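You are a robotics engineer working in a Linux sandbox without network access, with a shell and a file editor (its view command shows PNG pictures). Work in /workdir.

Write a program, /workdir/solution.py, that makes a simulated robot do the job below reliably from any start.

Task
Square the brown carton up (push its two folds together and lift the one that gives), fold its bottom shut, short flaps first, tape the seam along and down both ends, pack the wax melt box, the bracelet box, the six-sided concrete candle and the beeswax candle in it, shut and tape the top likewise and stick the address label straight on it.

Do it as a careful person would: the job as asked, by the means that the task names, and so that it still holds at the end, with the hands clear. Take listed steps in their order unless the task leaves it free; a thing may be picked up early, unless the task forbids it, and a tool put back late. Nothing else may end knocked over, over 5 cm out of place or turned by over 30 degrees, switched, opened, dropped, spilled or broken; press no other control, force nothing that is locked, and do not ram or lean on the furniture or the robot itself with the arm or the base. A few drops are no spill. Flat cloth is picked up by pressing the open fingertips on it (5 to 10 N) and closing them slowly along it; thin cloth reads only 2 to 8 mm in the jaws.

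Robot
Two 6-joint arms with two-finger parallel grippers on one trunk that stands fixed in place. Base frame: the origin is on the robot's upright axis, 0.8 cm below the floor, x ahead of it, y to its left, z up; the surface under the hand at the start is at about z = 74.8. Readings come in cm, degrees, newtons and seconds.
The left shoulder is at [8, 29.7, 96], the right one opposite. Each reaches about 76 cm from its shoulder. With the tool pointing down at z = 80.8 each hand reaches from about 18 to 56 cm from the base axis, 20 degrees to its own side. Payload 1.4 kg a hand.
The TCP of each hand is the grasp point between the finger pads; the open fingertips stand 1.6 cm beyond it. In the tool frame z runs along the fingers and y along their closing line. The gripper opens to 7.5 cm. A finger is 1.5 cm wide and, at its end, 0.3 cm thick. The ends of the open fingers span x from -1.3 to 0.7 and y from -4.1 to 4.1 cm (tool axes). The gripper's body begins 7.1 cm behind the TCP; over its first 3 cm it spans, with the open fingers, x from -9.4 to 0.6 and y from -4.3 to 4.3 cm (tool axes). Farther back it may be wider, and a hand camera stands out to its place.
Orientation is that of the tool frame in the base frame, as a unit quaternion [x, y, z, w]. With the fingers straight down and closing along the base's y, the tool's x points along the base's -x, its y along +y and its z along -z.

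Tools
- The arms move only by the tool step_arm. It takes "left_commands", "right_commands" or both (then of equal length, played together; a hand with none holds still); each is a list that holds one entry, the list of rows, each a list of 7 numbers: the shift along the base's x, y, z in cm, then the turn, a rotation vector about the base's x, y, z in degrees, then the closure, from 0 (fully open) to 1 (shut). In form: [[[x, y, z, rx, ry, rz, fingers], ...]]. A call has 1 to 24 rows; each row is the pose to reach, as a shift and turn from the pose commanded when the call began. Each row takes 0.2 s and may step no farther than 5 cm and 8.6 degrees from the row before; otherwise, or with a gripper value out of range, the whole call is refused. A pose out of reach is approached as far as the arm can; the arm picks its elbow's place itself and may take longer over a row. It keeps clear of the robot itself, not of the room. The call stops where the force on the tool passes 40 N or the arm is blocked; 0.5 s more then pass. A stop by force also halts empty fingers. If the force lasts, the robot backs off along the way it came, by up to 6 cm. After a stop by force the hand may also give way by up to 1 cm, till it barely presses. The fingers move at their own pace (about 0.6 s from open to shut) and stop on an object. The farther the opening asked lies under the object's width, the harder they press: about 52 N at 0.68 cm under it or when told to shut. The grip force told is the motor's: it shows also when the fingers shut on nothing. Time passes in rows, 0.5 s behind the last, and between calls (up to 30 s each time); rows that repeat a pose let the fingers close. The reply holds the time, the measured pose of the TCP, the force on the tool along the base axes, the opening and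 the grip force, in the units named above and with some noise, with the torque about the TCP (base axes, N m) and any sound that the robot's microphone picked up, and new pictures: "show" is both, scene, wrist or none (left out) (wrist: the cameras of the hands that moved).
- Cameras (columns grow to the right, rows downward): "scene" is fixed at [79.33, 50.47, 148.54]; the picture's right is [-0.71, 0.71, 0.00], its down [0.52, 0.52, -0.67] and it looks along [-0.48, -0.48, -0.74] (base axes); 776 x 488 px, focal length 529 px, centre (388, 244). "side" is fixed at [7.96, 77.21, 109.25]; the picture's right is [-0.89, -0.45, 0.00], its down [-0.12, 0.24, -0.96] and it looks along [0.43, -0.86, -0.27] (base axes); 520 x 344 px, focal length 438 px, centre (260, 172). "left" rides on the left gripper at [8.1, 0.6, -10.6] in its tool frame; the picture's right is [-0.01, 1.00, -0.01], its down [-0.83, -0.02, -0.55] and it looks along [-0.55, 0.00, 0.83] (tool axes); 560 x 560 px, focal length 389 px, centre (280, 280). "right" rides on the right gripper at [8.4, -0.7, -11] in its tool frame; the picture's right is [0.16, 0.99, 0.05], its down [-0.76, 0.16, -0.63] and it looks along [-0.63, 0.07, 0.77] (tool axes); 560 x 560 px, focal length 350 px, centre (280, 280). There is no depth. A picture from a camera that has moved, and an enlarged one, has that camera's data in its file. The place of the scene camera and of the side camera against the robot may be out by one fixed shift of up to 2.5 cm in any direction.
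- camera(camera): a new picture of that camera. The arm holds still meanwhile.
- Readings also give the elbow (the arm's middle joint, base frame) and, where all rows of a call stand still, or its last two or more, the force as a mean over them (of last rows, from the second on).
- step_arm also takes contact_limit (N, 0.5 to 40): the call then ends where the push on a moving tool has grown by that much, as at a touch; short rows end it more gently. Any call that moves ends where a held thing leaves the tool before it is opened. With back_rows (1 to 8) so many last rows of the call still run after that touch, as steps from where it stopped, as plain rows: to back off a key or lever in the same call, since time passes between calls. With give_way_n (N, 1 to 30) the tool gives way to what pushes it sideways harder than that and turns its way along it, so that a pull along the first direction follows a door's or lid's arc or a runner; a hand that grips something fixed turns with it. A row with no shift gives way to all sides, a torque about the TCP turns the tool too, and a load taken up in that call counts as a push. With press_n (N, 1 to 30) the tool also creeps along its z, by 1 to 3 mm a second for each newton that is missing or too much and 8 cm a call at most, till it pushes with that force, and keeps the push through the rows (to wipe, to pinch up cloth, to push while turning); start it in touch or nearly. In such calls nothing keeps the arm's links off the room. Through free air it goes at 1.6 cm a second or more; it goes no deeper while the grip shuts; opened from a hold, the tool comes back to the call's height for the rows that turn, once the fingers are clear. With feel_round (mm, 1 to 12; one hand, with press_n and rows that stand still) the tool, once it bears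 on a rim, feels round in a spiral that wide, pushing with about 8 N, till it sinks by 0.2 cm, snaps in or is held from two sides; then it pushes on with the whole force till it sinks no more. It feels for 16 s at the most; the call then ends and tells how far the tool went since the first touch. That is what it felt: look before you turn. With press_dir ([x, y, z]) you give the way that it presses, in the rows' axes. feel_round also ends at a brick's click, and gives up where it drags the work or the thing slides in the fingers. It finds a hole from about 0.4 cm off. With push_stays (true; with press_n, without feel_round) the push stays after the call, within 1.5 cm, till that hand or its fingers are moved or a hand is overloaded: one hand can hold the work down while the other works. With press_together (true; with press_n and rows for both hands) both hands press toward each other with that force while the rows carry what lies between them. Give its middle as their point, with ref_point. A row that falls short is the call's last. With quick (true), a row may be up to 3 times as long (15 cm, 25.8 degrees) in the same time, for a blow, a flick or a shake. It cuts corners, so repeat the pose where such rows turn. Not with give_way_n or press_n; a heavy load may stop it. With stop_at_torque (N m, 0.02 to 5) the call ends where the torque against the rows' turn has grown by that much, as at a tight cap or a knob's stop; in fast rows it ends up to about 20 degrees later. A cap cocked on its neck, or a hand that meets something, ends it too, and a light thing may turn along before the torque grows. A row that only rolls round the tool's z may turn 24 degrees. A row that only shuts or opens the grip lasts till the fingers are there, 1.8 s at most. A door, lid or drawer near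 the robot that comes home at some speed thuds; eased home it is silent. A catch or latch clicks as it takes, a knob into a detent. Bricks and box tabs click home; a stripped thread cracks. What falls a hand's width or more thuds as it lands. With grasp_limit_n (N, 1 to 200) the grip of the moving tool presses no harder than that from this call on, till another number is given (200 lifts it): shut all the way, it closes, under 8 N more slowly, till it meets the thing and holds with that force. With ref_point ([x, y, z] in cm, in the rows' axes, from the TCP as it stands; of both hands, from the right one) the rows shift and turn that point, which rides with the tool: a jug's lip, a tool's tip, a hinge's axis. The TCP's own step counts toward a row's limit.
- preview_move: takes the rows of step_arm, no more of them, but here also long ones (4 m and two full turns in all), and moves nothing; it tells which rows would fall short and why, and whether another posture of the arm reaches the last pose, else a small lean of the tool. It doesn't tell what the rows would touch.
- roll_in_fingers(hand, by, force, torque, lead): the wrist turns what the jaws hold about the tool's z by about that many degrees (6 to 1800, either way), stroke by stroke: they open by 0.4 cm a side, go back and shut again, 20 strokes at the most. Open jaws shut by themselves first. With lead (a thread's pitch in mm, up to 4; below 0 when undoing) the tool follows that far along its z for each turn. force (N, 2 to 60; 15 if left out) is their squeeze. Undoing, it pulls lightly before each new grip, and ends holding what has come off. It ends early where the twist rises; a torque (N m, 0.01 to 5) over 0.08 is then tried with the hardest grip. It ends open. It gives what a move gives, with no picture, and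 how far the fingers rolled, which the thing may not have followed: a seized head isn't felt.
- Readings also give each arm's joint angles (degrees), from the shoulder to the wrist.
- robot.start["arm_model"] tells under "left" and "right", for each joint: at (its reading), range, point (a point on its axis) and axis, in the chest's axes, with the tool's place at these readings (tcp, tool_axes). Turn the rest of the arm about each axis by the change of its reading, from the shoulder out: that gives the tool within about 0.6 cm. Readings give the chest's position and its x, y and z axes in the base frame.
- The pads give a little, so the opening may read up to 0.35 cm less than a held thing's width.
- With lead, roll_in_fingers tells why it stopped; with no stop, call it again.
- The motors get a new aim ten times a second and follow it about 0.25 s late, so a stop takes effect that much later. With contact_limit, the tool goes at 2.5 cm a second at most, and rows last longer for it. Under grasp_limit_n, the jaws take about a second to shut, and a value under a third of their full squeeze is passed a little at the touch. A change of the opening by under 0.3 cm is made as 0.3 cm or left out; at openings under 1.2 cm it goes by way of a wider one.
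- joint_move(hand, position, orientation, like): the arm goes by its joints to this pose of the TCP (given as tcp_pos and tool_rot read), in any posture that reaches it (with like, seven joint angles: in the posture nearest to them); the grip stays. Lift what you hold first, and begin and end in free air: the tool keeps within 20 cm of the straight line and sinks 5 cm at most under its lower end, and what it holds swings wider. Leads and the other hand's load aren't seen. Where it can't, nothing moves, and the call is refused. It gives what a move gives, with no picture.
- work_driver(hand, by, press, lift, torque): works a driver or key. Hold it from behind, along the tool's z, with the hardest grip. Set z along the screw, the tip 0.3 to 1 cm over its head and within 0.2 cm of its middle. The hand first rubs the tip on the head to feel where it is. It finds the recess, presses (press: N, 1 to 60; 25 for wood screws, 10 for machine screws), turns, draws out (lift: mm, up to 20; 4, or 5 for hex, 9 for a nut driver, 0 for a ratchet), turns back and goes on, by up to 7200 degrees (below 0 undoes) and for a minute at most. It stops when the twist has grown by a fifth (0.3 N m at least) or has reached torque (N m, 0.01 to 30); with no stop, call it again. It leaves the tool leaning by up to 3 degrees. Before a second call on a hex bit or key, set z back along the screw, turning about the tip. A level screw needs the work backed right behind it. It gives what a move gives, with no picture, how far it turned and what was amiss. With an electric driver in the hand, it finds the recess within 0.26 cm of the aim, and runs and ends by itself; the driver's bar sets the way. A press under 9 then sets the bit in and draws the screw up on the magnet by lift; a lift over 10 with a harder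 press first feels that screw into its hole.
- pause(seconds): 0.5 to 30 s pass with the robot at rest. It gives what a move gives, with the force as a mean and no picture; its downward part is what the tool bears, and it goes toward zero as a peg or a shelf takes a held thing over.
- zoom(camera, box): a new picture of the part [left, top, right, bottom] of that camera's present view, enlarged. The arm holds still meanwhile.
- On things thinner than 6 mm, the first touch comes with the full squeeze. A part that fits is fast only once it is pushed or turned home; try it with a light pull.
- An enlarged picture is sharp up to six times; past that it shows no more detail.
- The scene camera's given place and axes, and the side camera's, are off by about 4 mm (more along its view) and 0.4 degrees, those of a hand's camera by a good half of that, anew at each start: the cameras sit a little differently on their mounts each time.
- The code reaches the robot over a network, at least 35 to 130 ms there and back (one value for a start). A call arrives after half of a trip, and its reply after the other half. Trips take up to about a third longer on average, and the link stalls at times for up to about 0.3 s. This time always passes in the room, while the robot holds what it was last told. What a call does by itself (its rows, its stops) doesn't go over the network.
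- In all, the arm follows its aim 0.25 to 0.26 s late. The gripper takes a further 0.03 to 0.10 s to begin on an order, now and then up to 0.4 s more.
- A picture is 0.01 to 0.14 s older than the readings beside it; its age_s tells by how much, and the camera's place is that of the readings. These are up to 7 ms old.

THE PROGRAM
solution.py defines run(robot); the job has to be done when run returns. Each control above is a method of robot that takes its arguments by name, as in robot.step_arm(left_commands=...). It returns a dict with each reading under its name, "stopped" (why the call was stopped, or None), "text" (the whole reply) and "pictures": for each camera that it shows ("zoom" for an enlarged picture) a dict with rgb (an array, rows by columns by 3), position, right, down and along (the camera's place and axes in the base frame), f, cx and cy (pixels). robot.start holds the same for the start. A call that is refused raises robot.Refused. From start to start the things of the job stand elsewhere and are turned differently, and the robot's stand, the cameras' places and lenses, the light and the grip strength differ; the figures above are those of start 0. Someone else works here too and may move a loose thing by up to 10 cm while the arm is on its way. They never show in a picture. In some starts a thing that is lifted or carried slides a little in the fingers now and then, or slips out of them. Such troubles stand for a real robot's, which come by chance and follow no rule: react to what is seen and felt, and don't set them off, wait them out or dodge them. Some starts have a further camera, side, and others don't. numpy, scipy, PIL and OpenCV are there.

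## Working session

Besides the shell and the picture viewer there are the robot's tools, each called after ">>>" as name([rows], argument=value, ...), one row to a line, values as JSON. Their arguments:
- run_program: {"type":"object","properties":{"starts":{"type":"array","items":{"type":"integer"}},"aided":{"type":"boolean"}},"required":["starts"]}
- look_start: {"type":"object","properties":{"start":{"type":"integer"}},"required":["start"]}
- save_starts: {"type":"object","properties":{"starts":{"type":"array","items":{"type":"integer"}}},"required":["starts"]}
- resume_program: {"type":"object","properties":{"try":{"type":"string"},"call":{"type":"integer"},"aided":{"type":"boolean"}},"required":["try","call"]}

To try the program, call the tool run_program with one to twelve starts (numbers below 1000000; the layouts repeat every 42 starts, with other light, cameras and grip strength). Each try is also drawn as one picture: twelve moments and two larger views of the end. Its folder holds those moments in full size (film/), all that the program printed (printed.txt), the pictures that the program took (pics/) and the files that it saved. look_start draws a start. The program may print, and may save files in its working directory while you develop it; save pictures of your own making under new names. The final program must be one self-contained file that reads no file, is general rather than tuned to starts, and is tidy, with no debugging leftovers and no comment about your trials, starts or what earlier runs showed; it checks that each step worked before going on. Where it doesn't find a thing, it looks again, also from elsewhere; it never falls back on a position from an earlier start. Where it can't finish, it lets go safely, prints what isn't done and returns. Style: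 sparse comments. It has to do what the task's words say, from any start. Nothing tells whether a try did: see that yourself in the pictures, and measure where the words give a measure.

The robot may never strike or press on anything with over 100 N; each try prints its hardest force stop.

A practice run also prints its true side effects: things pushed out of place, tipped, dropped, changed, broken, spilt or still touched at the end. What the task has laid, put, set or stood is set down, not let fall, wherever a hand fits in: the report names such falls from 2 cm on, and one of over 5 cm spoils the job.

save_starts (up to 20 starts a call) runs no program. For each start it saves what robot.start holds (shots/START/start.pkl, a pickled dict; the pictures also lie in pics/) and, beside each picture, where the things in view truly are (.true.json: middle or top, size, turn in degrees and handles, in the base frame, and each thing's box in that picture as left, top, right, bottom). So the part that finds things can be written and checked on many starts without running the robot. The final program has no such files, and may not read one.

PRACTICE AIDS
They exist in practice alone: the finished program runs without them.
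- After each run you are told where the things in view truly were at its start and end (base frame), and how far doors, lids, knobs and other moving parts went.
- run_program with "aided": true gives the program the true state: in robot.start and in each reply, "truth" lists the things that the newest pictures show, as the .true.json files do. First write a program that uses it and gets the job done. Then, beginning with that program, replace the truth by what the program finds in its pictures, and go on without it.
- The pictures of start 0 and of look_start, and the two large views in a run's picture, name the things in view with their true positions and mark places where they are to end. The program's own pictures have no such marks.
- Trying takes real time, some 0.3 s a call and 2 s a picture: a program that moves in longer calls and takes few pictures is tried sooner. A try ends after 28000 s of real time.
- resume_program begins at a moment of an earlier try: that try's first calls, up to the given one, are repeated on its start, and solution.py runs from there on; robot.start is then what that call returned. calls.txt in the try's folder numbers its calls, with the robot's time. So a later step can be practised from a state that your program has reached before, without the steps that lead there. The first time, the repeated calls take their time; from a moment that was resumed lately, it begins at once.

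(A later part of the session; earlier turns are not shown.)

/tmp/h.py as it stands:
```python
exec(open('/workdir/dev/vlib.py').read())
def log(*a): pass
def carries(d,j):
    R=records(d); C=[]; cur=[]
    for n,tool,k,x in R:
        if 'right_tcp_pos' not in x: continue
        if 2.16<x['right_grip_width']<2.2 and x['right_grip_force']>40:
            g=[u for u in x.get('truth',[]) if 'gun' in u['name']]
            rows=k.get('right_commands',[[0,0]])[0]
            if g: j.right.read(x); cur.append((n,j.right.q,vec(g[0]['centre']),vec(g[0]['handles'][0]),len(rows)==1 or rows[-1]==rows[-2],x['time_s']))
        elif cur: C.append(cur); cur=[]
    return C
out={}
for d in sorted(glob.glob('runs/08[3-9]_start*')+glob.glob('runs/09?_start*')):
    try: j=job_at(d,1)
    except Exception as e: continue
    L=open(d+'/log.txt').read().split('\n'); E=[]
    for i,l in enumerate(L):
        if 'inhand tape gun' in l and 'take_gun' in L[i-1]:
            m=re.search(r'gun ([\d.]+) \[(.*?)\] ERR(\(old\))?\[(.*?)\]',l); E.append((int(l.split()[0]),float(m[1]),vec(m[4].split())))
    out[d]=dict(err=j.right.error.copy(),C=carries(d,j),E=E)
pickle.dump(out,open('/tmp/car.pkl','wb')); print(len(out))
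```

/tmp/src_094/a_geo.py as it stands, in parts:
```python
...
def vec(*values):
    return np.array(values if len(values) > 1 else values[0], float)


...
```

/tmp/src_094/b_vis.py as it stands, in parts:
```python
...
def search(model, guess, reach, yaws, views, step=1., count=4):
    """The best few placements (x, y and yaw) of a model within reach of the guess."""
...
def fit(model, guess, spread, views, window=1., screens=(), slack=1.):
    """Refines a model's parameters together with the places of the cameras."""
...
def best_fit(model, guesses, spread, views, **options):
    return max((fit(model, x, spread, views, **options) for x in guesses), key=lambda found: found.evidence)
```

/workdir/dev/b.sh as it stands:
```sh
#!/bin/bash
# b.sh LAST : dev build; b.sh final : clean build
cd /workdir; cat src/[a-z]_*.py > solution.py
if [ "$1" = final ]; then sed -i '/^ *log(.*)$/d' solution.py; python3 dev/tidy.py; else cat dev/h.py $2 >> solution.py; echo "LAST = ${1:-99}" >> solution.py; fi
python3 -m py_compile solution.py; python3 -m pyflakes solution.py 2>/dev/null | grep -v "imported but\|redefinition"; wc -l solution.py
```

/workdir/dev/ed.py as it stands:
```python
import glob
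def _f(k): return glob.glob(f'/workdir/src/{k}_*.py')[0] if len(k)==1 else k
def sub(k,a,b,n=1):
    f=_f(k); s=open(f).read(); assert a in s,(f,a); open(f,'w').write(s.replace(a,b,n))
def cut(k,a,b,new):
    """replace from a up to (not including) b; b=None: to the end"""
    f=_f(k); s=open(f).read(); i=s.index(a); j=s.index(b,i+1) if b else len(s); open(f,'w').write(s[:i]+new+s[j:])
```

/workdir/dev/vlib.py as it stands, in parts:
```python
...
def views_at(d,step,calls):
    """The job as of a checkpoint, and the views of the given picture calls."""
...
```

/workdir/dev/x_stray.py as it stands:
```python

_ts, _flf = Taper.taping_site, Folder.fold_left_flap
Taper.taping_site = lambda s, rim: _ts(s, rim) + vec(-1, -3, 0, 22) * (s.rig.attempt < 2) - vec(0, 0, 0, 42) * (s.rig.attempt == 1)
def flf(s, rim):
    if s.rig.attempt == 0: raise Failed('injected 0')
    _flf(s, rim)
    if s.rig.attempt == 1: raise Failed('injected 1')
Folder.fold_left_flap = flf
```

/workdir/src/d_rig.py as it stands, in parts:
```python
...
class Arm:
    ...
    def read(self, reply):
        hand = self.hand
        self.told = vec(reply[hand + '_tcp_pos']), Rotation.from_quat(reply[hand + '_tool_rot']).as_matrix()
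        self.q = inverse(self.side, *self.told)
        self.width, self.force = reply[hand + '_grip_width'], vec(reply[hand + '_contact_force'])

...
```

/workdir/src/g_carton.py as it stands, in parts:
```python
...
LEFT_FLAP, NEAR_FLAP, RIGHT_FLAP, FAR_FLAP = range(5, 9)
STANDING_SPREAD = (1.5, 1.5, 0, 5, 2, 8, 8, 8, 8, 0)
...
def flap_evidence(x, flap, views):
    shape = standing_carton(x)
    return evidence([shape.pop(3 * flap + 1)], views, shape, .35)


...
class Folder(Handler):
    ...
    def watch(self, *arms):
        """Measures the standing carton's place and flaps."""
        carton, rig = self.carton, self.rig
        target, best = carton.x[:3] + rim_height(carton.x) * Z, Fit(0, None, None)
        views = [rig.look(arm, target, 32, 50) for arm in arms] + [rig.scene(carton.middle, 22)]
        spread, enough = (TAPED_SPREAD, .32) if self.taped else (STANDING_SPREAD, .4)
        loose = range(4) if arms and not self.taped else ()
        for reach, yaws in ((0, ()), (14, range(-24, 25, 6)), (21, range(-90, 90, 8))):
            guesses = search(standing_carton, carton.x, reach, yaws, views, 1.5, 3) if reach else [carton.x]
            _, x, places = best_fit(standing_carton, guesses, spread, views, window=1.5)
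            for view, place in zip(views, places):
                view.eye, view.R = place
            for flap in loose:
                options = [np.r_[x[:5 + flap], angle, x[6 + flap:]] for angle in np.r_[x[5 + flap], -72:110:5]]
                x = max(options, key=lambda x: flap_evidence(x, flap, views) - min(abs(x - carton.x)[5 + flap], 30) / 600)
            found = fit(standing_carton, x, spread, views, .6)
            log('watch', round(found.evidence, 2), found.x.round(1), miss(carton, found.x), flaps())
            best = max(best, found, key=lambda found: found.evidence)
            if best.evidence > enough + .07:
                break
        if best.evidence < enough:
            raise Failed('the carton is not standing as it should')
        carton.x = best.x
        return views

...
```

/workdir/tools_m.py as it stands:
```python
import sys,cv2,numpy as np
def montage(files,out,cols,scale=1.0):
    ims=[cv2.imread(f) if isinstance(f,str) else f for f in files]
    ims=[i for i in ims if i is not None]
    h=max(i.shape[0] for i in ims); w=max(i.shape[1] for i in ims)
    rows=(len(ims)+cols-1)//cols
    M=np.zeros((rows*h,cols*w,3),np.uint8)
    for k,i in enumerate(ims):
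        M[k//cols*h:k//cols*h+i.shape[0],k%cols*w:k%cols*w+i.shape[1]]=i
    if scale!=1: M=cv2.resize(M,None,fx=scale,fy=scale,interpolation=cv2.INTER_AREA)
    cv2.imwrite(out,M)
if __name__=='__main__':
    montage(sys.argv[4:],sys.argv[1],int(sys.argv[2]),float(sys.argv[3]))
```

```bash
cd /workdir; cat dev/vlib.py; cat src/b_vis.py
```

```text
import pickle,sys,glob,time,os,json
sys.path.insert(0,'/workdir')
from tools_m import montage
for f in sorted(glob.glob('/workdir/src/[a-z]_*.py'))+['/workdir/dev/h.py']: exec(compile(open(f).read(),f,'exec'))
Rig.move=_move
def log(*a): print(DEV['n'],*a)
def bright(rgb):
    g=np.log(0.5)/np.log(np.clip(rgb.mean()/255,.1,.5)); return (255*(rgb[...,::-1]/255.)**g).astype(np.uint8)
def draw(v,shapes,tag='',screens=()):
    im=bright(v.rgb); im[~v.free]=im[~v.free]*[1,.6,.6]
    for shape in shapes:
        i,j,t=v.samples(shape,screens,5); V=corners(shape)
        for u in v.project(V[i]+t*(V[j]-V[i])): cv2.circle(im,tuple(int(a) for a in np.clip(u*8,-1e5,1e5)),7,(0,255,0),-1,cv2.LINE_AA,3)
    cv2.putText(im,tag,(5,25),0,.8,(0,255,255),2); return im
def crop(v,shape,size=380,pad=12,tag=''):
    u=v.project(corners(shape)); c=(u.min(0)+u.max(0))/2; r=(u.max(0)-u.min(0)).max()/2+pad; k=size/2/r
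    im=cv2.warpAffine(bright(v.rgb),np.array([[k,0,size/2-k*c[0]],[0,k,size/2-k*c[1]]]),(size,size),flags=cv2.INTER_CUBIC)
    i,j,t=v.samples(shape,(),7/k); V=corners(shape)
    for u in (v.project(V[i]+t*(V[j]-V[i]))-c)*k+size/2: cv2.circle(im,tuple(int(a) for a in np.clip(u*8,-1e5,1e5)),8,(0,255,0),-1,cv2.LINE_AA,3)
    cv2.putText(im,tag,(3,16),0,.5,(0,255,255),1); return im
def true_flat(T):
    C=T['brown carton']; c=vec(C['centre']); return vec(c[0],c[1],c[2]-.18,C['yaw'],2.1)
def records(d):
    L=[]
    with open(d+'/rec.pkl','rb') as g:
        while 1:
            try: L.append(pickle.load(g))
            except EOFError: return L
import functools
@functools.cache
def pic_files(d):
    F=sorted((f for f in glob.glob(d+'/pics/*.png') if '/000_' not in f),key=lambda f:int(os.path.basename(f).split('_')[0]))
    N=[x[0] for x in records(d) if x[1] in('camera','zoom')]; assert len(F)>=len(N),(len(F),len(N)); return dict(zip(N,F[len(F)-len(N):]))
class Fake:
    """Kinematic stand-in; with a run folder it replays that run's pictures and the readings before them."""
    Refused=KeyError
    def __init__(s,start=None,d=None,after=0):
        s.d=d; s.start=start or (pickle.load(open(d+'/start.pkl','rb')) if not after else None); s.L=[x for x in records(d) if x[0]>after] if d else None; s.rig=None; s.truth={}
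    def state(s):
        r={'stopped':None,'heard':'rip'}
        if s.L is not None:
            for n,tool,k,x in s.L:
                if tool in('camera','zoom'): break
                r.update({a:b for a,b in x.items() if a.startswith(('left_','right_'))})
        return r
    def step_arm(s,**k):
        r=s.state()
        for a in s.rig.arms:
            if a.hand+'_commands' in k:
                rows=vec(k[a.hand+'_commands'][0]); assert np.isfinite(rows).all() and len(rows)<=24
                if s.L is None:
                    r.update({a.hand+'_tcp_pos':a.order.p+rows[-1,:3],a.hand+'_tool_rot':Rotation.from_matrix(turn(rows[-1,3:6])@a.order.R).as_quat(),a.hand+'_grip_width':max(.03,7.5*(1-rows[-1,6])),a.hand+'_contact_force':ZERO})
        DEV['t']+=.2*len(rows)+.6; return r
    def pause(s,**k): return s.state()
    joint_move=pause
    def picture(s,name):
        if s.L is None: return {'pictures':{name:s.start['pictures']['scene' if name=='zoom' else name]}}
        r=s.state()
        while s.L[0][1] not in('camera','zoom'): s.L.pop(0)
        n,tool,k,x=s.L.pop(0); DEV['n']=n
        for t in x.get('truth',[]): DEV['truth'][t['name']]=t; DEV['seen'][t['name']]=n
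        return {**r,'pictures':{name:{**x['pictures'][name],'rgb':cv2.imread(pic_files(s.d)[n])[...,::-1].copy()}}}
    def camera(s,camera): return s.picture(camera)
    def zoom(s,**k): return s.picture('zoom')
def fake_job(**k):
    f=Fake(**k); j=Job(f); f.rig=j.rig; return j
def job_at(d,step):
    file=glob.glob(f'{d}/ck_{step}_*')[0]; f=Fake(d=d,after=int(os.path.basename(file).split('_')[2])); j=load_job(file,f); f.rig=j.rig; return j
def views_at(d,step,calls):
    """The job as of a checkpoint, and the views of the given picture calls."""
    j=job_at(d,step); V=[]; R=records(d)
    for c in calls:
        for n,tool,k,x in R:
            if n<c:
                for a in j.rig.arms:
                    if a.hand+'_tcp_pos' in x: a.read(x)
        j.rig.robot.L=[x for x in R if x[0]>=c]; n,tool,k,x=j.rig.robot.L[0]
        V.append(j.rig.scene(vec(45,0,80),20) if tool=='zoom' else j.rig.view(getattr(j,k['camera'])))
    return j,V


# ---------------------------------------------------------------- shapes
# A shape is a list of convex prisms, each given as its two rings of corners.

def prism(ring, rise):
    return np.stack([ring, ring + rise])


def block(corner, a, b, c):
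    return prism(vec(corner, corner + a, corner + a + b, corner + b), c)


def cuboid(x0, x1, y0, y1, z0, z1):
    return block(vec(x0, y0, z0), (x1 - x0) * X, (y1 - y0) * Y, (z1 - z0) * Z)


def column(x, y, radius, z0, z1, sides=20):
    return prism(vec(x, y, z0) + radius * toward(np.arange(sides) * 360 / sides), (z1 - z0) * Z)


def placed(shape, origin, R):
    return [solid @ R.T + origin for solid in shape]


def planes(solid):
    """Outward normals and offsets of the side faces, then of both ends."""
    low, high = solid
    sides = np.roll(low, -1, 0) - low
    end = np.cross(sides[0], sides[1])
    normals = unit(np.vstack([np.cross(sides, high - low), end, end]))
    anchors = np.vstack([low, low[0], high[0]])
    normals *= np.sign(dot(normals, anchors - solid.mean((0, 1))))[:, None]
    return normals, dot(normals, anchors)


def hidden(points, eye, shape):
    rays = eye - points
    covered = np.zeros(len(points), bool)
    for solid in shape:
        normals, offsets = planes(solid)
        rate = rays @ normals.T + 1e-12
        t = (offsets - .02 - points @ normals.T) / rate
        covered |= np.where(rate < 0, t, 0).max(1) < np.where(rate > 0, t, 1).min(1)
    return covered


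def clearance(centres, radii, shape, most=4.):
    """The gap between each set of spheres and a shape, as far as it is under the most."""
    gaps = np.full(centres.shape[:-1], most + 9)
    for solid in shape:
        low, high = solid.min((0, 1)), solid.max((0, 1))
        near = (abs(centres - (low + high) / 2) - (high - low) / 2).max(-1) < radii + most
        if near.any():
            normals, offsets = planes(solid)
            beyond = centres[near] @ normals.T - offsets
            side, end = beyond[:, :-2].max(1), beyond[:, -2:].max(1)
            gaps[near] = np.minimum(gaps[near], np.where(np.minimum(side, end) > 0, np.hypot(side, end), beyond.max(1)))
    return np.minimum((gaps - radii).min(-1), most)


def corners(shape):
    return np.vstack([solid.reshape(-1, 3) for solid in shape])


def outline(shape, eye, spacing, screens=()):
    """Samples on the edges seen from the eye, as corner, corner and fraction between them."""
    pairs, base = [], 0
    for solid in shape:
        n = solid.shape[1]
        normals, offsets = planes(solid)
        seen = normals @ eye > offsets
        sides, before = seen[:n], np.roll(seen[:n], 1)
        k = base + np.arange(n)
        ring = np.c_[k, np.roll(k, -1)]
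        pairs.append(ring[sides | seen[n + 1]] + n)
        if norm(solid[1, 0] - solid[0, 0]) > .1:
            pairs += [ring[sides | seen[n]], np.c_[k, k + n][sides ^ before if n > 8 else sides | before]]
        base += 2 * n
    i, j = np.vstack(pairs).T
    V = corners(shape)
    counts = np.round(norm(V[i] - V[j], axis=1) / spacing + .1).astype(int)
    t = np.concatenate([(np.arange(n) + .5) / max(n, 1) for n in counts])[:, None]
    i, j = np.repeat(i, counts), np.repeat(j, counts)
    keep = ~hidden(V[i] + t * (V[j] - V[i]), eye, [*shape, *screens])
    return i[keep], j[keep], t[keep]


# ---------------------------------------------------------------- pictures

BINS = 16
Fit = namedtuple('Fit', 'evidence x places')


def edge_maps(rgb):
    """Strength (0 to 1) of straight edges at each pixel, for each direction."""
    r, g, b = cv2.split(cv2.GaussianBlur(np.log(rgb.astype(np.float32) + 12), (0, 0), .8))
    image = cv2.merge([(r + g + b) / 3, 1.5 * (r - g), g - b])
    dx, dy = (cv2.Sobel(image, -1, *order, scale=1 / 8) for order in ((1, 0), (0, 1)))
    v, u = np.mgrid[-5:6, -5:6]
    maps = []
    for angle in np.arange(BINS) * 180 / BINS:
        c, s = float(cos(angle)), float(sin(angle))
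        line = np.maximum(0, 1 - abs(v * c - u * s)) * (abs(u * c + v * s) < 5.6)
        across = cv2.filter2D(dy * c - dx * s, -1, line / line.sum())
        sharp = across * (across - cv2.GaussianBlur(across, (0, 0), 2.5))
        maps.append(cv2.transform(sharp, np.ones((1, 3), np.float32)))
    maps = np.maximum(maps, 0)
    grain = 8 * float(np.median(maps[:, ::8, ::8])) + 3e-5
    peak = cv2.dilate(maps.max(0), np.ones((3, 3)))
    return maps / (.93 * peak + .07 * cv2.dilate(peak, np.ones((9, 9))) + grain)


def twisted(place, twist):
    return place[0] + twist[:3], turn(twist[3:]) @ place[1]


class View:
    """A picture with its camera's place, which is uncertain by a twist (shift, turn) of the given spread."""

    def __init__(self, picture, place, spread, balls):
        self.rgb, self.f = picture['rgb'], picture['f']
        self.centre = vec(picture['cx'], picture['cy']) - .5
        self.spread, self.blurred = spread, {}
        self.put(place)
        free = np.zeros(self.rgb.shape[:2], np.uint8)
        free[3:-3, 3:-3] = 1
        for centres, radii in balls:
            for d, radius in zip((centres - self.eye) @ self.R, radii):
                if d[2] > radius / 2 + .5:
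                    u, v = np.clip(self.centre + self.f * d[:2] / d[2], -9999, 9999).astype(int)
                    cv2.circle(free, (int(u), int(v)), int(self.f * radius / d[2]), 0, -1)
        self.free = free > 0
        self.edges = np.uint8(255 * edge_maps(self.rgb)) * free

    def put(self, place):
        self.place = self.eye, self.R = place

    def twist(self, twist):
        self.eye, self.R = twisted(self.place, twist)

    def project(self, points):
        d = (points - self.eye) @ self.R
        return self.centre + self.f * d[..., :2] / np.maximum(d[..., 2:], 1)

    def scale(self, point):
        return self.f / max(norm(point - self.eye), 1)

    def index(self, pixels):
        rows, columns = self.rgb.shape[:2]
        return (np.clip(pixels[..., 1] + .5, 0, rows - 1).astype(int),
                np.clip(pixels[..., 0] + .5, 0, columns - 1).astype(int))

    def strokes(self, points, directions):
        """Pixel, normal and direction bin of short pieces of edge."""
        pixels = self.project(points)
        angle = heading(self.project(points + .1 * unit(directions)) - pixels)
        return pixels, toward(angle + 90)[..., :2], np.round(angle * BINS / 180).astype(int) % BINS

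    def samples(self, shape, screens=(), pixels=9):
        spacing = max(pixels / self.scale(shape[0].mean((0, 1))), .4)
        return outline(shape, self.eye, spacing, screens)

    def rough_support(self, shape, shifts, step):
        """Tolerant edge evidence for the shape under each of many shifts."""
        V = corners(shape)
        if not self.free[self.index(self.project(V[::3] + shifts[::7, None]))].any():
            return np.zeros(len(shifts))
        i, j, t = self.samples(shape, pixels=14)
        points = V[i] + t * (V[j] - V[i])
        bins = self.strokes(points, V[j] - V[i])[2]
        cell = int(np.clip(step * self.scale(V.mean(0)) / 3 + 1, 2, 6))
        if cell not in self.blurred:
            size = (3 * cell - 1 | 1,) * 2
            maps = vec([cv2.blur(cv2.dilate(e, np.ones(size)), size)[::cell, ::cell] for e in self.edges]) / 255
            self.blurred[cell] = np.float16((maps - .7 * maps.mean(0) - .1) * self.free[::cell, ::cell])
        rows, columns = self.index(self.project(points + shifts[:, None]) + (cell - 1) / 2)
        return self.blurred[cell][bins, rows // cell, columns // cell].sum(1, float)

    def support(self, shape, screens=()):
        """Edge strength found on each visible piece of the shape's outline."""
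        i, j, t = self.samples(shape, screens)
        V = corners(shape)
        pixels, normals, bins = self.strokes(V[i] + t * (V[j] - V[i]), V[j] - V[i])
        near = pixels[:, None] + normals[:, None] * np.linspace(-1.2, 1.2, 3)[:, None]
        return self.edges[(bins[:, None], *self.index(near))].max(1, initial=0)[self.free[self.index(pixels)]] / 255

    def pulls(self, V, dV, samples, window):
        """Weighted equations that draw an outline to the edges within about window cm of it."""
        i, j, t = samples
        points = V[i] + t * (V[j] - V[i])
        pixels, normals, bins = self.strokes(points, V[j] - V[i])
        scale = self.scale(V.mean(0))
        width = max(window * scale, 1.3)
        steps = np.arange(-int(2.5 * width), int(2.5 * width) + 1)
        near = self.index(pixels[:, None] + normals[:, None] * steps[:, None])
        votes = (self.edges[(bins[:, None], *near)] / 255) ** 2 * np.exp(-.5 * (steps / width) ** 2)
        mass = votes.sum(1) + 1e-9
        offset = votes @ steps / mass
        weight = np.sqrt(mass / (mass + .4) * self.free[self.index(pixels)]) / np.hypot(.25 * scale, width)
        slope = np.stack([dot(self.project(points + .01 * e) - pixels, normals) * 100 for e in np.eye(3)], -1)
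        by_shape = dot(dV[:, i] + t * (dV[:, j] - dV[:, i]), slope).T
        by_twist = -np.c_[slope, np.radians(np.cross(points - self.eye, slope))]
        return by_shape * weight[:, None], by_twist * weight[:, None], offset * weight


def evidence(shape, views, screens=(), unseen=0.):
    """Mean edge strength on the outline, drawn toward a set value where little of it is in view."""
    support = np.concatenate([view.support(shape, screens) for view in views])
    return (support.sum() + 10 * unseen) / (len(support) + 10)


def search(model, guess, reach, yaws, views, step=1., count=4):
    """The best few placements (x, y and yaw) of a model within reach of the guess."""
    tiles = np.ceil(np.broadcast_to(reach, 2) / 7).astype(int)
    half = reach / tiles
    shifts = vec([(x, y, 0) for x in np.arange(-half[0], half[0], step) for y in np.arange(-half[1], half[1], step)])
    found = []
    for tile in np.ndindex(*tiles):
        for yaw in yaws:
            x = vec(guess)
            x[:2] += (2 * vec(tile) + 1 - tiles) * half + step / 2
            x[3] += yaw
            shape = model(x)
            scores = sum(view.rough_support(shape, shifts, step) for view in views)
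            x[:3] += shifts[scores.argmax()]
            found.append((scores.max(), x))
    for view in views:
        view.blurred.clear()
    best = []
    for _, x in sorted(found, key=lambda item: -item[0]):
        if len(best) < count and all(norm(x[:2] - other[:2]) > 2 * step or abs(x[3] - other[3]) > 25 for other in best):
            best.append(x)
    return best


def fit(model, guess, spread, views, window=1., screens=(), slack=1.):
    """Refines a model's parameters together with the places of the cameras."""
    free = np.diag(vec(spread))[np.flatnonzero(spread)]
    n = len(free)
    state = np.zeros(n + 6 * len(views))
    for width in np.geomspace(window, .1, 5):
        x = guess + state[:n] @ free
        shape = model(x)
        V = corners(shape)
        dV = vec([100 * (corners(model(x + .01 * d)) - V) for d in free]).reshape(n, len(V), 3)
        samples = [view.samples(shape, screens) for view in views]
        for _ in range(3):
            H, g = np.eye(len(state)), -state
            for k, view in enumerate(views):
                by_shape, by_twist, offsets = view.pulls(V, dV, samples[k], width)
                J = np.zeros((len(offsets), len(state)))
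                J[:, :n], J[:, n + 6 * k:n + 6 * k + 6] = by_shape, by_twist * view.spread * slack
                H, g = H + J.T @ J, g + J.T @ offsets
            change = np.linalg.solve(H, g)
            state += change
            V = V + np.tensordot(change[:n], dV, 1)
            for view, twist in zip(views, state[n:].reshape(-1, 6)):
                view.twist(view.spread * slack * twist)
    x = guess + state[:n] @ free
    result = Fit(evidence(model(x), views, screens), x, [(view.eye, view.R) for view in views])
    for view in views:
        view.put(view.place)
    return result


def best_fit(model, guesses, spread, views, **options):
    return max((fit(model, x, spread, views, **options) for x in guesses), key=lambda found: found.evidence)
```

```bash
cd /workdir; cat src/c_models.py; ls runs/101_start179/ ; ls runs/101_start179/pics | head -30; ls -t /tmp/*.py | head
```

```text
# ---------------------------------------------------------------- the things

LONG, SHORT, TALL, FLAP, BOARD = 21., 15., 10.6, 7.5, .35
FLAT = 2.1
TABLE_DEPTH, TABLE_WIDTH = 69.5, 119.5
ROLLER, ROLLER_RADIUS = vec(14.15, -5.05, 0), 1.2


def carton_panels(corner, upper, lower):
    """The carton about its middle; flap angles go round from the +y wall, counter-clockwise."""
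    skew = toward(corner) * SHORT / 2
    ring = vec(LONG / 2 * X + skew, -LONG / 2 * X + skew, -LONG / 2 * X - skew, LONG / 2 * X - skew)
    shape = []
    for k in range(4):
        start, run = ring[k], ring[(k + 1) % 4] - ring[k]
        along = unit(run)
        inward = np.cross(Z, along)
        rim = TALL / 2 - BOARD * (k % 2)
        shape.append(block(start - rim * Z, run, 2 * rim * Z, -BOARD * inward))
        for up, angle in ((Z, upper[k]), (-Z, lower[k])):
            out, normal = up * cos(angle) + inward * sin(angle), up * sin(angle) - inward * cos(angle)
            shape.append(block(start + rim * up + .25 * along, run - .5 * along, FLAP * out, BOARD * normal))
    return shape


def upright(shape, x):
    """Every model starts with the parameters x, y, z and yaw."""
    return placed(shape, x[:3], spin(x[3]))


def attitude(x):
    return Rotation.from_euler('ZYX', x[3:6], degrees=True).as_matrix()


def rigid(parts, x):
    """Goes on with pitch, roll and scale."""
    return placed(parts, x[:3], attitude(x) * x[6])


def lying_carton(x):
    """By the wall that it lies on, heading from the left fold to the right one, and its corner angle."""
    middle = BOARD * Z + SHORT / 2 * vec(cos(x[4]), 0, sin(x[4]))
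    return upright(placed(carton_panels(x[4], [0] * 4, [0] * 4), middle, turn(90 * X)), x)


def rim_height(x):
    return TALL + FLAP * cos(x[9]) + BOARD * sin(x[9])


def standing_carton(x):
    """Goes on with the corner angle, the four upper flaps and the lower ones."""
    return upright(carton_panels(x[4], x[5:9], [x[9]] * 4), x[:4] + vec(0, 0, rim_height(x) - TALL / 2, 0))


def tumbled(points, pitch):
    """Points about the middle of the walls, when the carton has rolled by the pitch from standing bottom up."""
    return points @ turn(-pitch * Y) + np.interp(abs(pitch), (0, 90, 180), (TALL / 2 + FLAP, LONG / 2 + BOARD, TALL / 2 + BOARD)) * Z


def tumbling_carton(x):
    return upright([tumbled(solid, x[4]) for solid in carton_panels(90, [90] * 4, [0] * 4)], x)


def label_shape(x):
    return upright([cuboid(-5.7, 5.7, -3.8, 3.8, -.03, 0), cuboid(4.25, 5.7, -3.8, 3.8, 0, .01)], x)


def feeder_shape(x):
    return upright([cuboid(-2.4, 8.3, -5.87, 5.87, -7.4, -.25)], x) + label_shape(x)


def table_shape(x):
    return upright([cuboid(0, TABLE_DEPTH, -TABLE_WIDTH / 2, TABLE_WIDTH / 2, -.05, 0)], x)


def furniture_shape(x):
    """The table, and the room that the instruction card at its back may take."""
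    return upright([cuboid(0, TABLE_DEPTH, -TABLE_WIDTH / 2, TABLE_WIDTH / 2, -20, 0),
                    prism(vec([45, -40, 0], [68, -40, 0], [68, -40, 29], [58, -40, 29]), 80 * Y)], x)


def box_parts(length, width, height):
    a, b = length / 2, width / 2
    return [cuboid(-a, a, -b, b, 0, height), cuboid(-.88 * a, .88 * a, -.82 * b, .82 * b, height, height + .01)]


def hex_parts(length, width, height):
    return [column(0, 0, length / 2, 0, height, 6), column(0, 0, .415 * width, height, height + .01, 6)]


def pillar_parts(_, width, height):
    return [column(0, 0, width / 2, 0, height, 16)]


GUN_PARTS = [column(3.7, .87, 5.36, -2.45, 2.35, 24), column(3.7, .87, 3.68, 2.4, 2.45, 20),
             column(3.7, .87, 1.5, 2.7, 2.75, 10), column(*ROLLER[:2], ROLLER_RADIUS, -2.4, 2.5, 10),
             cuboid(-15.1, -2.3, -2.9, -.92, -1.58, 1.25)]
SIDE_PLATE = prism(vec((-3.55, 2.1, -2.9), (-3.55, -3.4, -2.9), (15.45, -4.9, -2.9), (6.85, 2.1, -2.9)), .2 * Z)
HANDLE_END = prism(vec([vec(-14.87, -1.9 + .55 * np.sign(cos(a)), 1.05 * np.sign(sin(a))) + .45 * vec(0, cos(a), sin(a))
                        for a in np.add.outer(range(0, 360, 90), (1, 45, 89)).flat]), -.09 * X)
calls.txt
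film
film.png
log.txt
pics
printed.txt
rec.pkl
solution.py
224_left.json
224_left.png
226_right.json
226_right.png
227_zoom.json
227_zoom.png
247_left.json
247_left.png
249_right.json
249_right.png
250_zoom.json
250_zoom.png
265_left.json
265_left.png
267_right.json
267_right.png
268_zoom.json
268_zoom.png
280_left.json
280_left.png
284_right.json
284_right.png
285_zoom.json
285_zoom.png
295_left.json
295_left.png
298_right.json
298_right.png
299_zoom.json
299_zoom.png
/tmp/e1.py
/tmp/a.py
/tmp/final_095.py
/tmp/ed1.py
/tmp/p.py
/tmp/n.py
/tmp/m.py
/tmp/k.py
/tmp/l.py
/tmp/j.py
```

```bash
cd /workdir; cat /tmp/a.py; grep -n "def look" -A32 src/d_rig.py; grep -n "def view" -A28 src/d_rig.py
```

```text
exec(open('/workdir/dev/vlib.py').read())
import shutil
d='/workdir/runs/101_start179'
for f in glob.glob('/workdir/runs/099_start179/ck_5_*'): shutil.copy2(f,d)
j,V=views_at(d,5,[209,211,212])
x=vec(46.2,-1.7,74.85,51.9,86.1,20.3,95,51,92,0)
f=fit(standing_carton,x,STANDING_SPREAD,V,.6); print(f.evidence,f.x.round(1))
for v,p in zip(V,f.places): v.eye,v.R=p
x=f.x
for flap in (2,3):
    print([(a,round(flap_evidence(np.r_[x[:5+flap],a,x[6+flap:]],flap,V),2).item()) for a in range(-12,110,5)])
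ims=[crop(v,standing_carton(x),500) for v in V]; cv2.imwrite('/tmp/o.png',np.hstack(ims))
326:    def look(self, arm, target, distance=32., slope=55., bearing=None, unlike=()):
327-        """A hand camera's view of the target, from about that far, that steeply and along that bearing."""
328-        count = 4000
329-        far, steep = distance * self.random.uniform(.75, 1.5, count), slope + self.random.uniform(-25, 25, count)
330-        ahead = heading(target - shoulder(arm.side)) + self.random.normal(0, 70, count)
331-        sight = toward(ahead) * cos(steep)[:, None] - np.outer(sin(steep), Z)
332-        eyes = target - far[:, None] * sight
333-        R = frame(sight, self.random.normal(size=(count, 3))) @ turn(-13 * X) @ arm.mount[1].T
334-        q = arm.joints(eyes, R, arm.mount[0])
335-        cost = norm(q - arm.q, axis=1) / 70 + (4 * np.log(far / distance)) ** 2 + ((steep - slope) / 20) ** 2
336-        if bearing is not None:
337-            cost += (wrap(ahead - bearing) / 35) ** 2
338-        for earlier in unlike:
339-            cost += 6 * np.exp(-norm(q - earlier, axis=1) / 70)
340-        centres, radii = self.other(arm).balls()
341-        along = np.clip(sight @ (target - centres).T, 8, far[:, None])
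342-        beside = norm(target - centres - along[..., None] * sight[:, None], axis=2) - radii
343-        cost += np.maximum(0, 7 - beside.min(1)) / 2
344-        best, flaw = self.choose({arm: q}, cost, room=4)
345-        if flaw > 2:
346-            raise Failed(f'the {arm.hand} camera finds no viewpoint')
347-        self.travel(arm, arm.at(q[best]))
348-        arm.idle = True
349-        return self.view(arm)
303:    def view(self, arm):
304-        picture = self.call('camera', camera=arm.hand)['pictures'][arm.hand]
305-        view, q = View(picture, arm.camera(), VIEW_SPREAD, self.masks(arm)), arm.q
306-        view.locate = lambda: arm.camera(q)
307-        return view
308-
309-    def scene(self, target, radius):
310-        """The scene camera's view of a ball round the target."""
311-        whole = self.scene_picture
312-
313-        def locate():
314-            return twisted(told_place(whole), self.scene_error)
315-
316-        d = (target - locate()[0]) @ locate()[1]
317-        size = vec(whole['rgb'].shape[1::-1])
318-        half = size / 2 * np.clip(2 * radius * whole['f'] / d[2] / size[1], .2, 1)
319-        middle = np.clip(size / 2 + whole['f'] * d[:2] / d[2], half, size - half)
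320-        box = np.r_[middle - half, middle + half].round().astype(int).tolist()
321-        view = View(self.call('zoom', camera='scene', box=box)['pictures']['zoom'], locate(),
322-                    vec(.3, .3, .3, .05, .05, .05), self.masks())
323-        view.locate = locate
324-        return view
325-
326-    def look(self, arm, target, distance=32., slope=55., bearing=None, unlike=()):
327-        """A hand camera's view of the target, from about that far, that steeply and along that bearing."""
328-        count = 4000
329-        far, steep = distance * self.random.uniform(.75, 1.5, count), slope + self.random.uniform(-25, 25, count)
330-        ahead = heading(target - shoulder(arm.side)) + self.random.normal(0, 70, count)
331-        sight = toward(ahead) * cos(steep)[:, None] - np.outer(sin(steep), Z)
```

```bash
cd /workdir; cat > /tmp/a2.py <<'EOF'
exec(open('/workdir/dev/vlib.py').read())
d='/workdir/runs/101_start179'
j,V=views_at(d,5,[209,211,212])
prior=vec(47.7,-5.1,74.85,52.7,87.2,27,94.3,-2,95,0)
for reach,yaws in ((0,()),(14,range(-24,25,6))):
    guesses = search(standing_carton, prior, reach, yaws, V, 1.5, 3) if reach else [prior]
    e,x,places=best_fit(standing_carton,guesses,STANDING_SPREAD,V,window=1.5); print('first',round(e,2),x.round(1))
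    for rnd in range(2):
        for v,p in zip(V,places): v.eye,v.R=p
        for flap in range(4):
            options=[np.r_[x[:5+flap],a,x[6+flap:]] for a in np.r_[x[5+flap],-72:110:5]]
            ev=vec([flap_evidence(o,flap,V) for o in options]); k=np.argsort(-ev)[:4]
            print('  flap',flap,[(round(options[i][5+flap]),round(ev[i],2).item()) for i in k])
            x=max(options,key=lambda x: flap_evidence(x,flap,V)-min(abs(x-prior)[5+flap],30)/600)
        e,x,places=fit(standing_carton,x,STANDING_SPREAD,V,.6); print(' round',rnd,round(e,2),x.round(1))
EOF
python3 /tmp/a2.py
```

```text
Traceback (most recent call last):
  File "/tmp/a2.py", line 3, in <module>
    j,V=views_at(d,5,[209,211,212])
        ~~~~~~~~^^^^^^^^^^^^^^^^^^^
  File "<string>", line 71, in views_at
  File "<string>", line 68, in job_at
IndexError: list index out of range
```

```bash
cd /workdir; ls runs/099_start179 | head -30; ls runs | tail -8; grep -n "def load_job" -A25 dev/h.py
```

```text
calls.txt
ck_1_42_90.80_24.49.pkl
ck_2_101_170.60_24.29.pkl
ck_3_149_275.90_40.45.pkl
ck_4_161_305.20_24.00.pkl
ck_5_178_343.00_32.08.pkl
film
film.png
log.txt
pics
printed.txt
rec.pkl
solution.py
start.pkl
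099_start175
099_start176
099_start177
099_start178
099_start179
099_start180
100_start179
101_start179
62:def load_job(file, robot):
63-    class Loader(pickle.Unpickler):
64-        def persistent_load(s, n): return robot if n == 'robot' else globals()[n]
65-    job, dev = Loader(open(file, 'rb')).load(); DEV.update(dev); job.rig.attempt = 0; job.carton.__class__ = Carton; [vars(a).setdefault(k, False) for a in job.rig.arms for k in ('idle', 'gripped')]; return job
66-def run(robot):
67-    robot = Recorder(robot); first = 0; t0 = robot.start['time_s']
68-    if t0 > 1:
69-        for file in sorted(glob.glob('/workdir/runs/*/ck_*.pkl'), key=os.path.getmtime, reverse=True):
70-            _, k, n, t, x = os.path.basename(file)[:-4].split('_')
71-            if abs(float(t) - t0) < .3 and abs(float(x) - robot.start['left_tcp_pos'][0]) < .3: break
72-        else: raise SystemExit('no checkpoint at %s' % t0)
73-        job, first = load_job(file, robot), int(k)
74-    else: job = Job(robot); pickle.dump(robot.start, open('start.pkl', 'wb'))
75-    for k, (step, _) in list(enumerate(Job.STEPS))[first:LAST + 1]:
76-        log('==', k, step)
77-        try: job.do(step) if hasattr(job, 'do') else getattr(job, step)()
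78-        except Exception as e:
79-            log(traceback.format_exc()); print('FAILED', k, step, repr(e)[:200]); job.give_up(); break
80-        job.rig.wait(.5)
81-        Saver(open(f"ck_{k + 1}_{DEV['n']}_{DEV['t']:.2f}_{job.left.told[0][0]:.2f}.pkl", 'wb')).dump((job, DEV))
82-    import resource
83-    print('cpu %.0f s, %.0f MB' % (time.process_time(), resource.getrusage(0).ru_maxrss / 1e3))
```

```bash
cd /workdir; cp -p runs/099_start179/ck_5_* runs/101_start179/; python3 /tmp/a2.py
```

```text
first 0.35 [ 46.1  -1.8  74.8  52.   86.1  45.1 102.7 -28.2  99.1   0. ]
  flap 0 [(18, 0.38), (23, 0.37), (-32, 0.27), (28, 0.26)]
  flap 1 [(78, 0.33), (73, 0.33), (93, 0.31), (98, 0.31)]
  flap 2 [(108, 0.43), (103, 0.41), (98, 0.36), (53, 0.32)]
  flap 3 [(-2, 0.22), (-12, 0.19), (43, 0.18), (3, 0.17)]
 round 0 0.5 [ 46.2  -1.7  74.8  51.9  86.1  20.3  95.5 105.8  -2.2   0. ]
  flap 0 [(20, 0.6), (18, 0.52), (23, 0.49), (63, 0.28)]
  flap 1 [(95, 0.34), (93, 0.32), (83, 0.31), (98, 0.3)]
  flap 2 [(53, 0.45), (58, 0.39), (43, 0.39), (108, 0.38)]
  flap 3 [(-2, 0.23), (-2, 0.23), (-12, 0.22), (48, 0.21)]
 round 1 0.54 [46.2 -1.5 74.8 51.7 86.5 20.4 95.6 54.2 98.   0. ]
first 0.45 [ 46.1  -1.6  74.8  52.   86.2  21.   95.2 -18.6  99.    0. ]
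  flap 0 [(21, 0.55), (18, 0.47), (23, 0.47), (63, 0.26)]
  flap 1 [(95, 0.33), (88, 0.31), (83, 0.3), (98, 0.3)]
  flap 2 [(53, 0.41), (108, 0.39), (43, 0.38), (58, 0.34)]
  flap 3 [(-2, 0.24), (-12, 0.21), (43, 0.21), (98, 0.2)]
 round 0 0.54 [46.1 -1.5 74.8 51.7 86.5 20.4 95.5 54.3 97.9  0. ]
  flap 0 [(20, 0.61), (18, 0.5), (23, 0.5), (-72, 0.28)]
  flap 1 [(96, 0.3), (93, 0.27), (98, 0.26), (108, 0.25)]
  flap 2 [(54, 0.53), (53, 0.51), (58, 0.44), (48, 0.42)]
  flap 3 [(48, 0.25), (-12, 0.22), (-2, 0.22), (43, 0.22)]
 round 1 0.52 [46.2 -1.6 74.8 51.7 86.5 20.4 95.9 54.3 45.3  0. ]
```

```bash
cd /workdir; cat > /tmp/e2.py <<'EOF'
exec(open('/workdir/dev/ed.py').read())
sub('g','''            _, x, places = best_fit(standing_carton, guesses, spread, views, window=1.5)
            for view, place in zip(views, places):
                view.eye, view.R = place
            for flap in loose:
                options = [np.r_[x[:5 + flap], angle, x[6 + flap:]] for angle in np.r_[x[5 + flap], -72:110:5]]
                x = max(options, key=lambda x: flap_evidence(x, flap, views) - min(abs(x - carton.x)[5 + flap], 30) / 600)
            found = fit(standing_carton, x, spread, views, .6)
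''','''            rough = best_fit(standing_carton, guesses, spread, views, window=1.5)
            found = with_flaps(rough)
            if abs(found.x - rough.x)[[LEFT_FLAP, RIGHT_FLAP]].max() > 30:  # the cameras were fitted to a wrong flap
                found = with_flaps(found)
''')
sub('g','''        loose = range(4) if arms and not self.taped else ()
''','''        loose = range(4) if arms and not self.taped else ()

        def with_flaps(found):
            _, x, places = found
            for view, place in zip(views, places):
                view.eye, view.R = place
            for flap in loose:
                options = [np.r_[x[:5 + flap], angle, x[6 + flap:]] for angle in np.r_[x[5 + flap], -72:110:5]]
                x = max(options, key=lambda x: flap_evidence(x, flap, views) - min(abs(x - carton.x)[5 + flap], 30) / 600)
            return fit(standing_carton, x, spread, views, .6)

''')
EOF
python3 /tmp/e2.py; rm runs/101_start179/ck_5_*; dev/b.sh 7 dev/x_stray.py
```

```text
2577 solution.py
```

>>> resume_program(try="099_start179", call=178, aided=true)

```text
start 179: the program ran to its end; ended at 634 s after 144 calls; force stops 0; side effects: none; picture: runs/102_start179/film.png
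truly, at the start (base frame, cm): brown carton middle [43.7, 5.2, 75.1], turned -80.0 degrees; wax melt box middle [50.9, 42.6, 76.2], turned 25.0 degrees; brown carton inside top [39.1, 4.3, 82.8], turned -80.0 degrees; bracelet box middle [40.1, 33.8, 76.4], turned -14.0 degrees; six-sided concrete candle middle [49.1, 29.4, 76.9], turned 143.0 degrees; beeswax candle middle [64.2, 22.1, 78.5], turned 83.0 degrees; address label middle [34.9, -45.6, 82.4], turned -101.0 degrees; brown carton front bottom flap middle [34.8, 3.5, 75.1], turned to 0.0 degrees (shut 90.0, open 0.0); brown carton back bottom flap middle [37.5, -11.2, 76.0], turned to 0.0 degrees (shut 90.0, open 0.0); brown carton left bottom flap middle [34.6, 6.6, 75.7], turned to 0.0 degrees (shut 90.0, open 0.0); brown carton back wall middle [46.4, -9.6, 76.0], turned to 178.0 degrees (shut 90.0, open 0.0); brown carton left wall middle [43.2, 8.1, 75.7], turned to 2.0 degrees (shut 90.0, open 0.0); red tape gun middle [43.1, -25.4, 77.8], turned -23.0 degrees; brown carton left top flap middle [51.8, 9.7, 75.7], turned to 0.0 degrees (shut 90.0, open 0.0); brown carton front top flap middle [52.7, 6.8, 75.1], turned to 0.0 degrees (shut 90.0, open 0.0); brown carton back top flap middle [55.4, -7.9, 76.0], turned to 0.0 degrees (shut 90.0, open 0.0)
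truly, at the end (base frame, cm): brown carton middle [46.1, 2.8, 87.8], turned -170.0 degrees; wax melt box middle [50.9, 42.6, 76.2], turned 25.0 degrees; brown carton inside top [47.5, -4.8, 92.5], turned -170.0 degrees; bracelet box middle [35.8, 41.6, 76.4], turned -44.0 degrees; six-sided concrete candle middle [44.1, 51.7, 76.9], turned 167.0 degrees; beeswax candle middle [58.2, 31.0, 78.5], turned 91.0 degrees; address label middle [34.9, -45.6, 82.4], turned -101.0 degrees; brown carton right bottom flap middle [40.6, -6.1, 92.5], turned to 94.2 degrees (shut 90.0, open 0.0); brown carton front bottom flap middle [46.8, -1.0, 93.1], turned to 90.6 degrees (shut 90.0, open 0.0); brown carton back bottom flap middle [47.9, -8.6, 93.1], turned to 90.5 degrees (shut 90.0, open 0.0); brown carton right wall middle [36.8, -6.7, 87.8], turned to 89.0 degrees (shut 90.0, open 0.0); brown carton left bottom flap middle [54.1, -3.5, 92.3], turned to 96.0 degrees (shut 90.0, open 0.0); brown carton back wall middle [48.6, -12.4, 87.8], turned to 91.0 degrees (shut 90.0, open 0.0); brown carton left wall middle [57.9, -2.9, 87.8], turned to 89.0 degrees (shut 90.0, open 0.0); brown carton right top flap middle [36.8, -6.7, 79.1], turned to -0.0 degrees (shut 90.0, open 0.0); brown carton front top flap middle [46.1, 2.8, 78.7], turned to 0.1 degrees (shut 90.0, open 0.0)
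truly, parts that move: brown carton front bottom flap turns from 90 (shut) to 0 (open) degrees: 0 at the start, -1.5 to 90.6 on the way, 90.6 at the end; brown carton back bottom flap turns from 90 (shut) to 0 (open) degrees: 0 at the start, -1.7 to 90.9 on the way, 90.5 at the end; brown carton left bottom flap turns from 90 (shut) to 0 (open) degrees: 0 at the start, 0 to 101.1 on the way, 96 at the end; brown carton back wall turns from 90 (shut) to 0 (open) degrees: 178 at the start, 90.5 to 178 on the way, 91 at the end; brown carton left wall turns from 90 (shut) to 0 (open) degrees: 2 at the start, 2 to 89.5 on the way, 89 at the end; brown carton left top flap turns from 90 (shut) to 0 (open) degrees: 0 at the start, 0 to 1.3 on the way, 1.3 at the end; brown carton front top flap turns from 90 (shut) to 0 (open) degrees: 0 at the start, -0.7 to 5.4 on the way, 0.1 at the end; brown carton back top flap turns from 90 (shut) to 0 (open) degrees: 0 at the start, -2.5 to 5.7 on the way, 1.5 at the end
cpu 24 s, 236 MB
```

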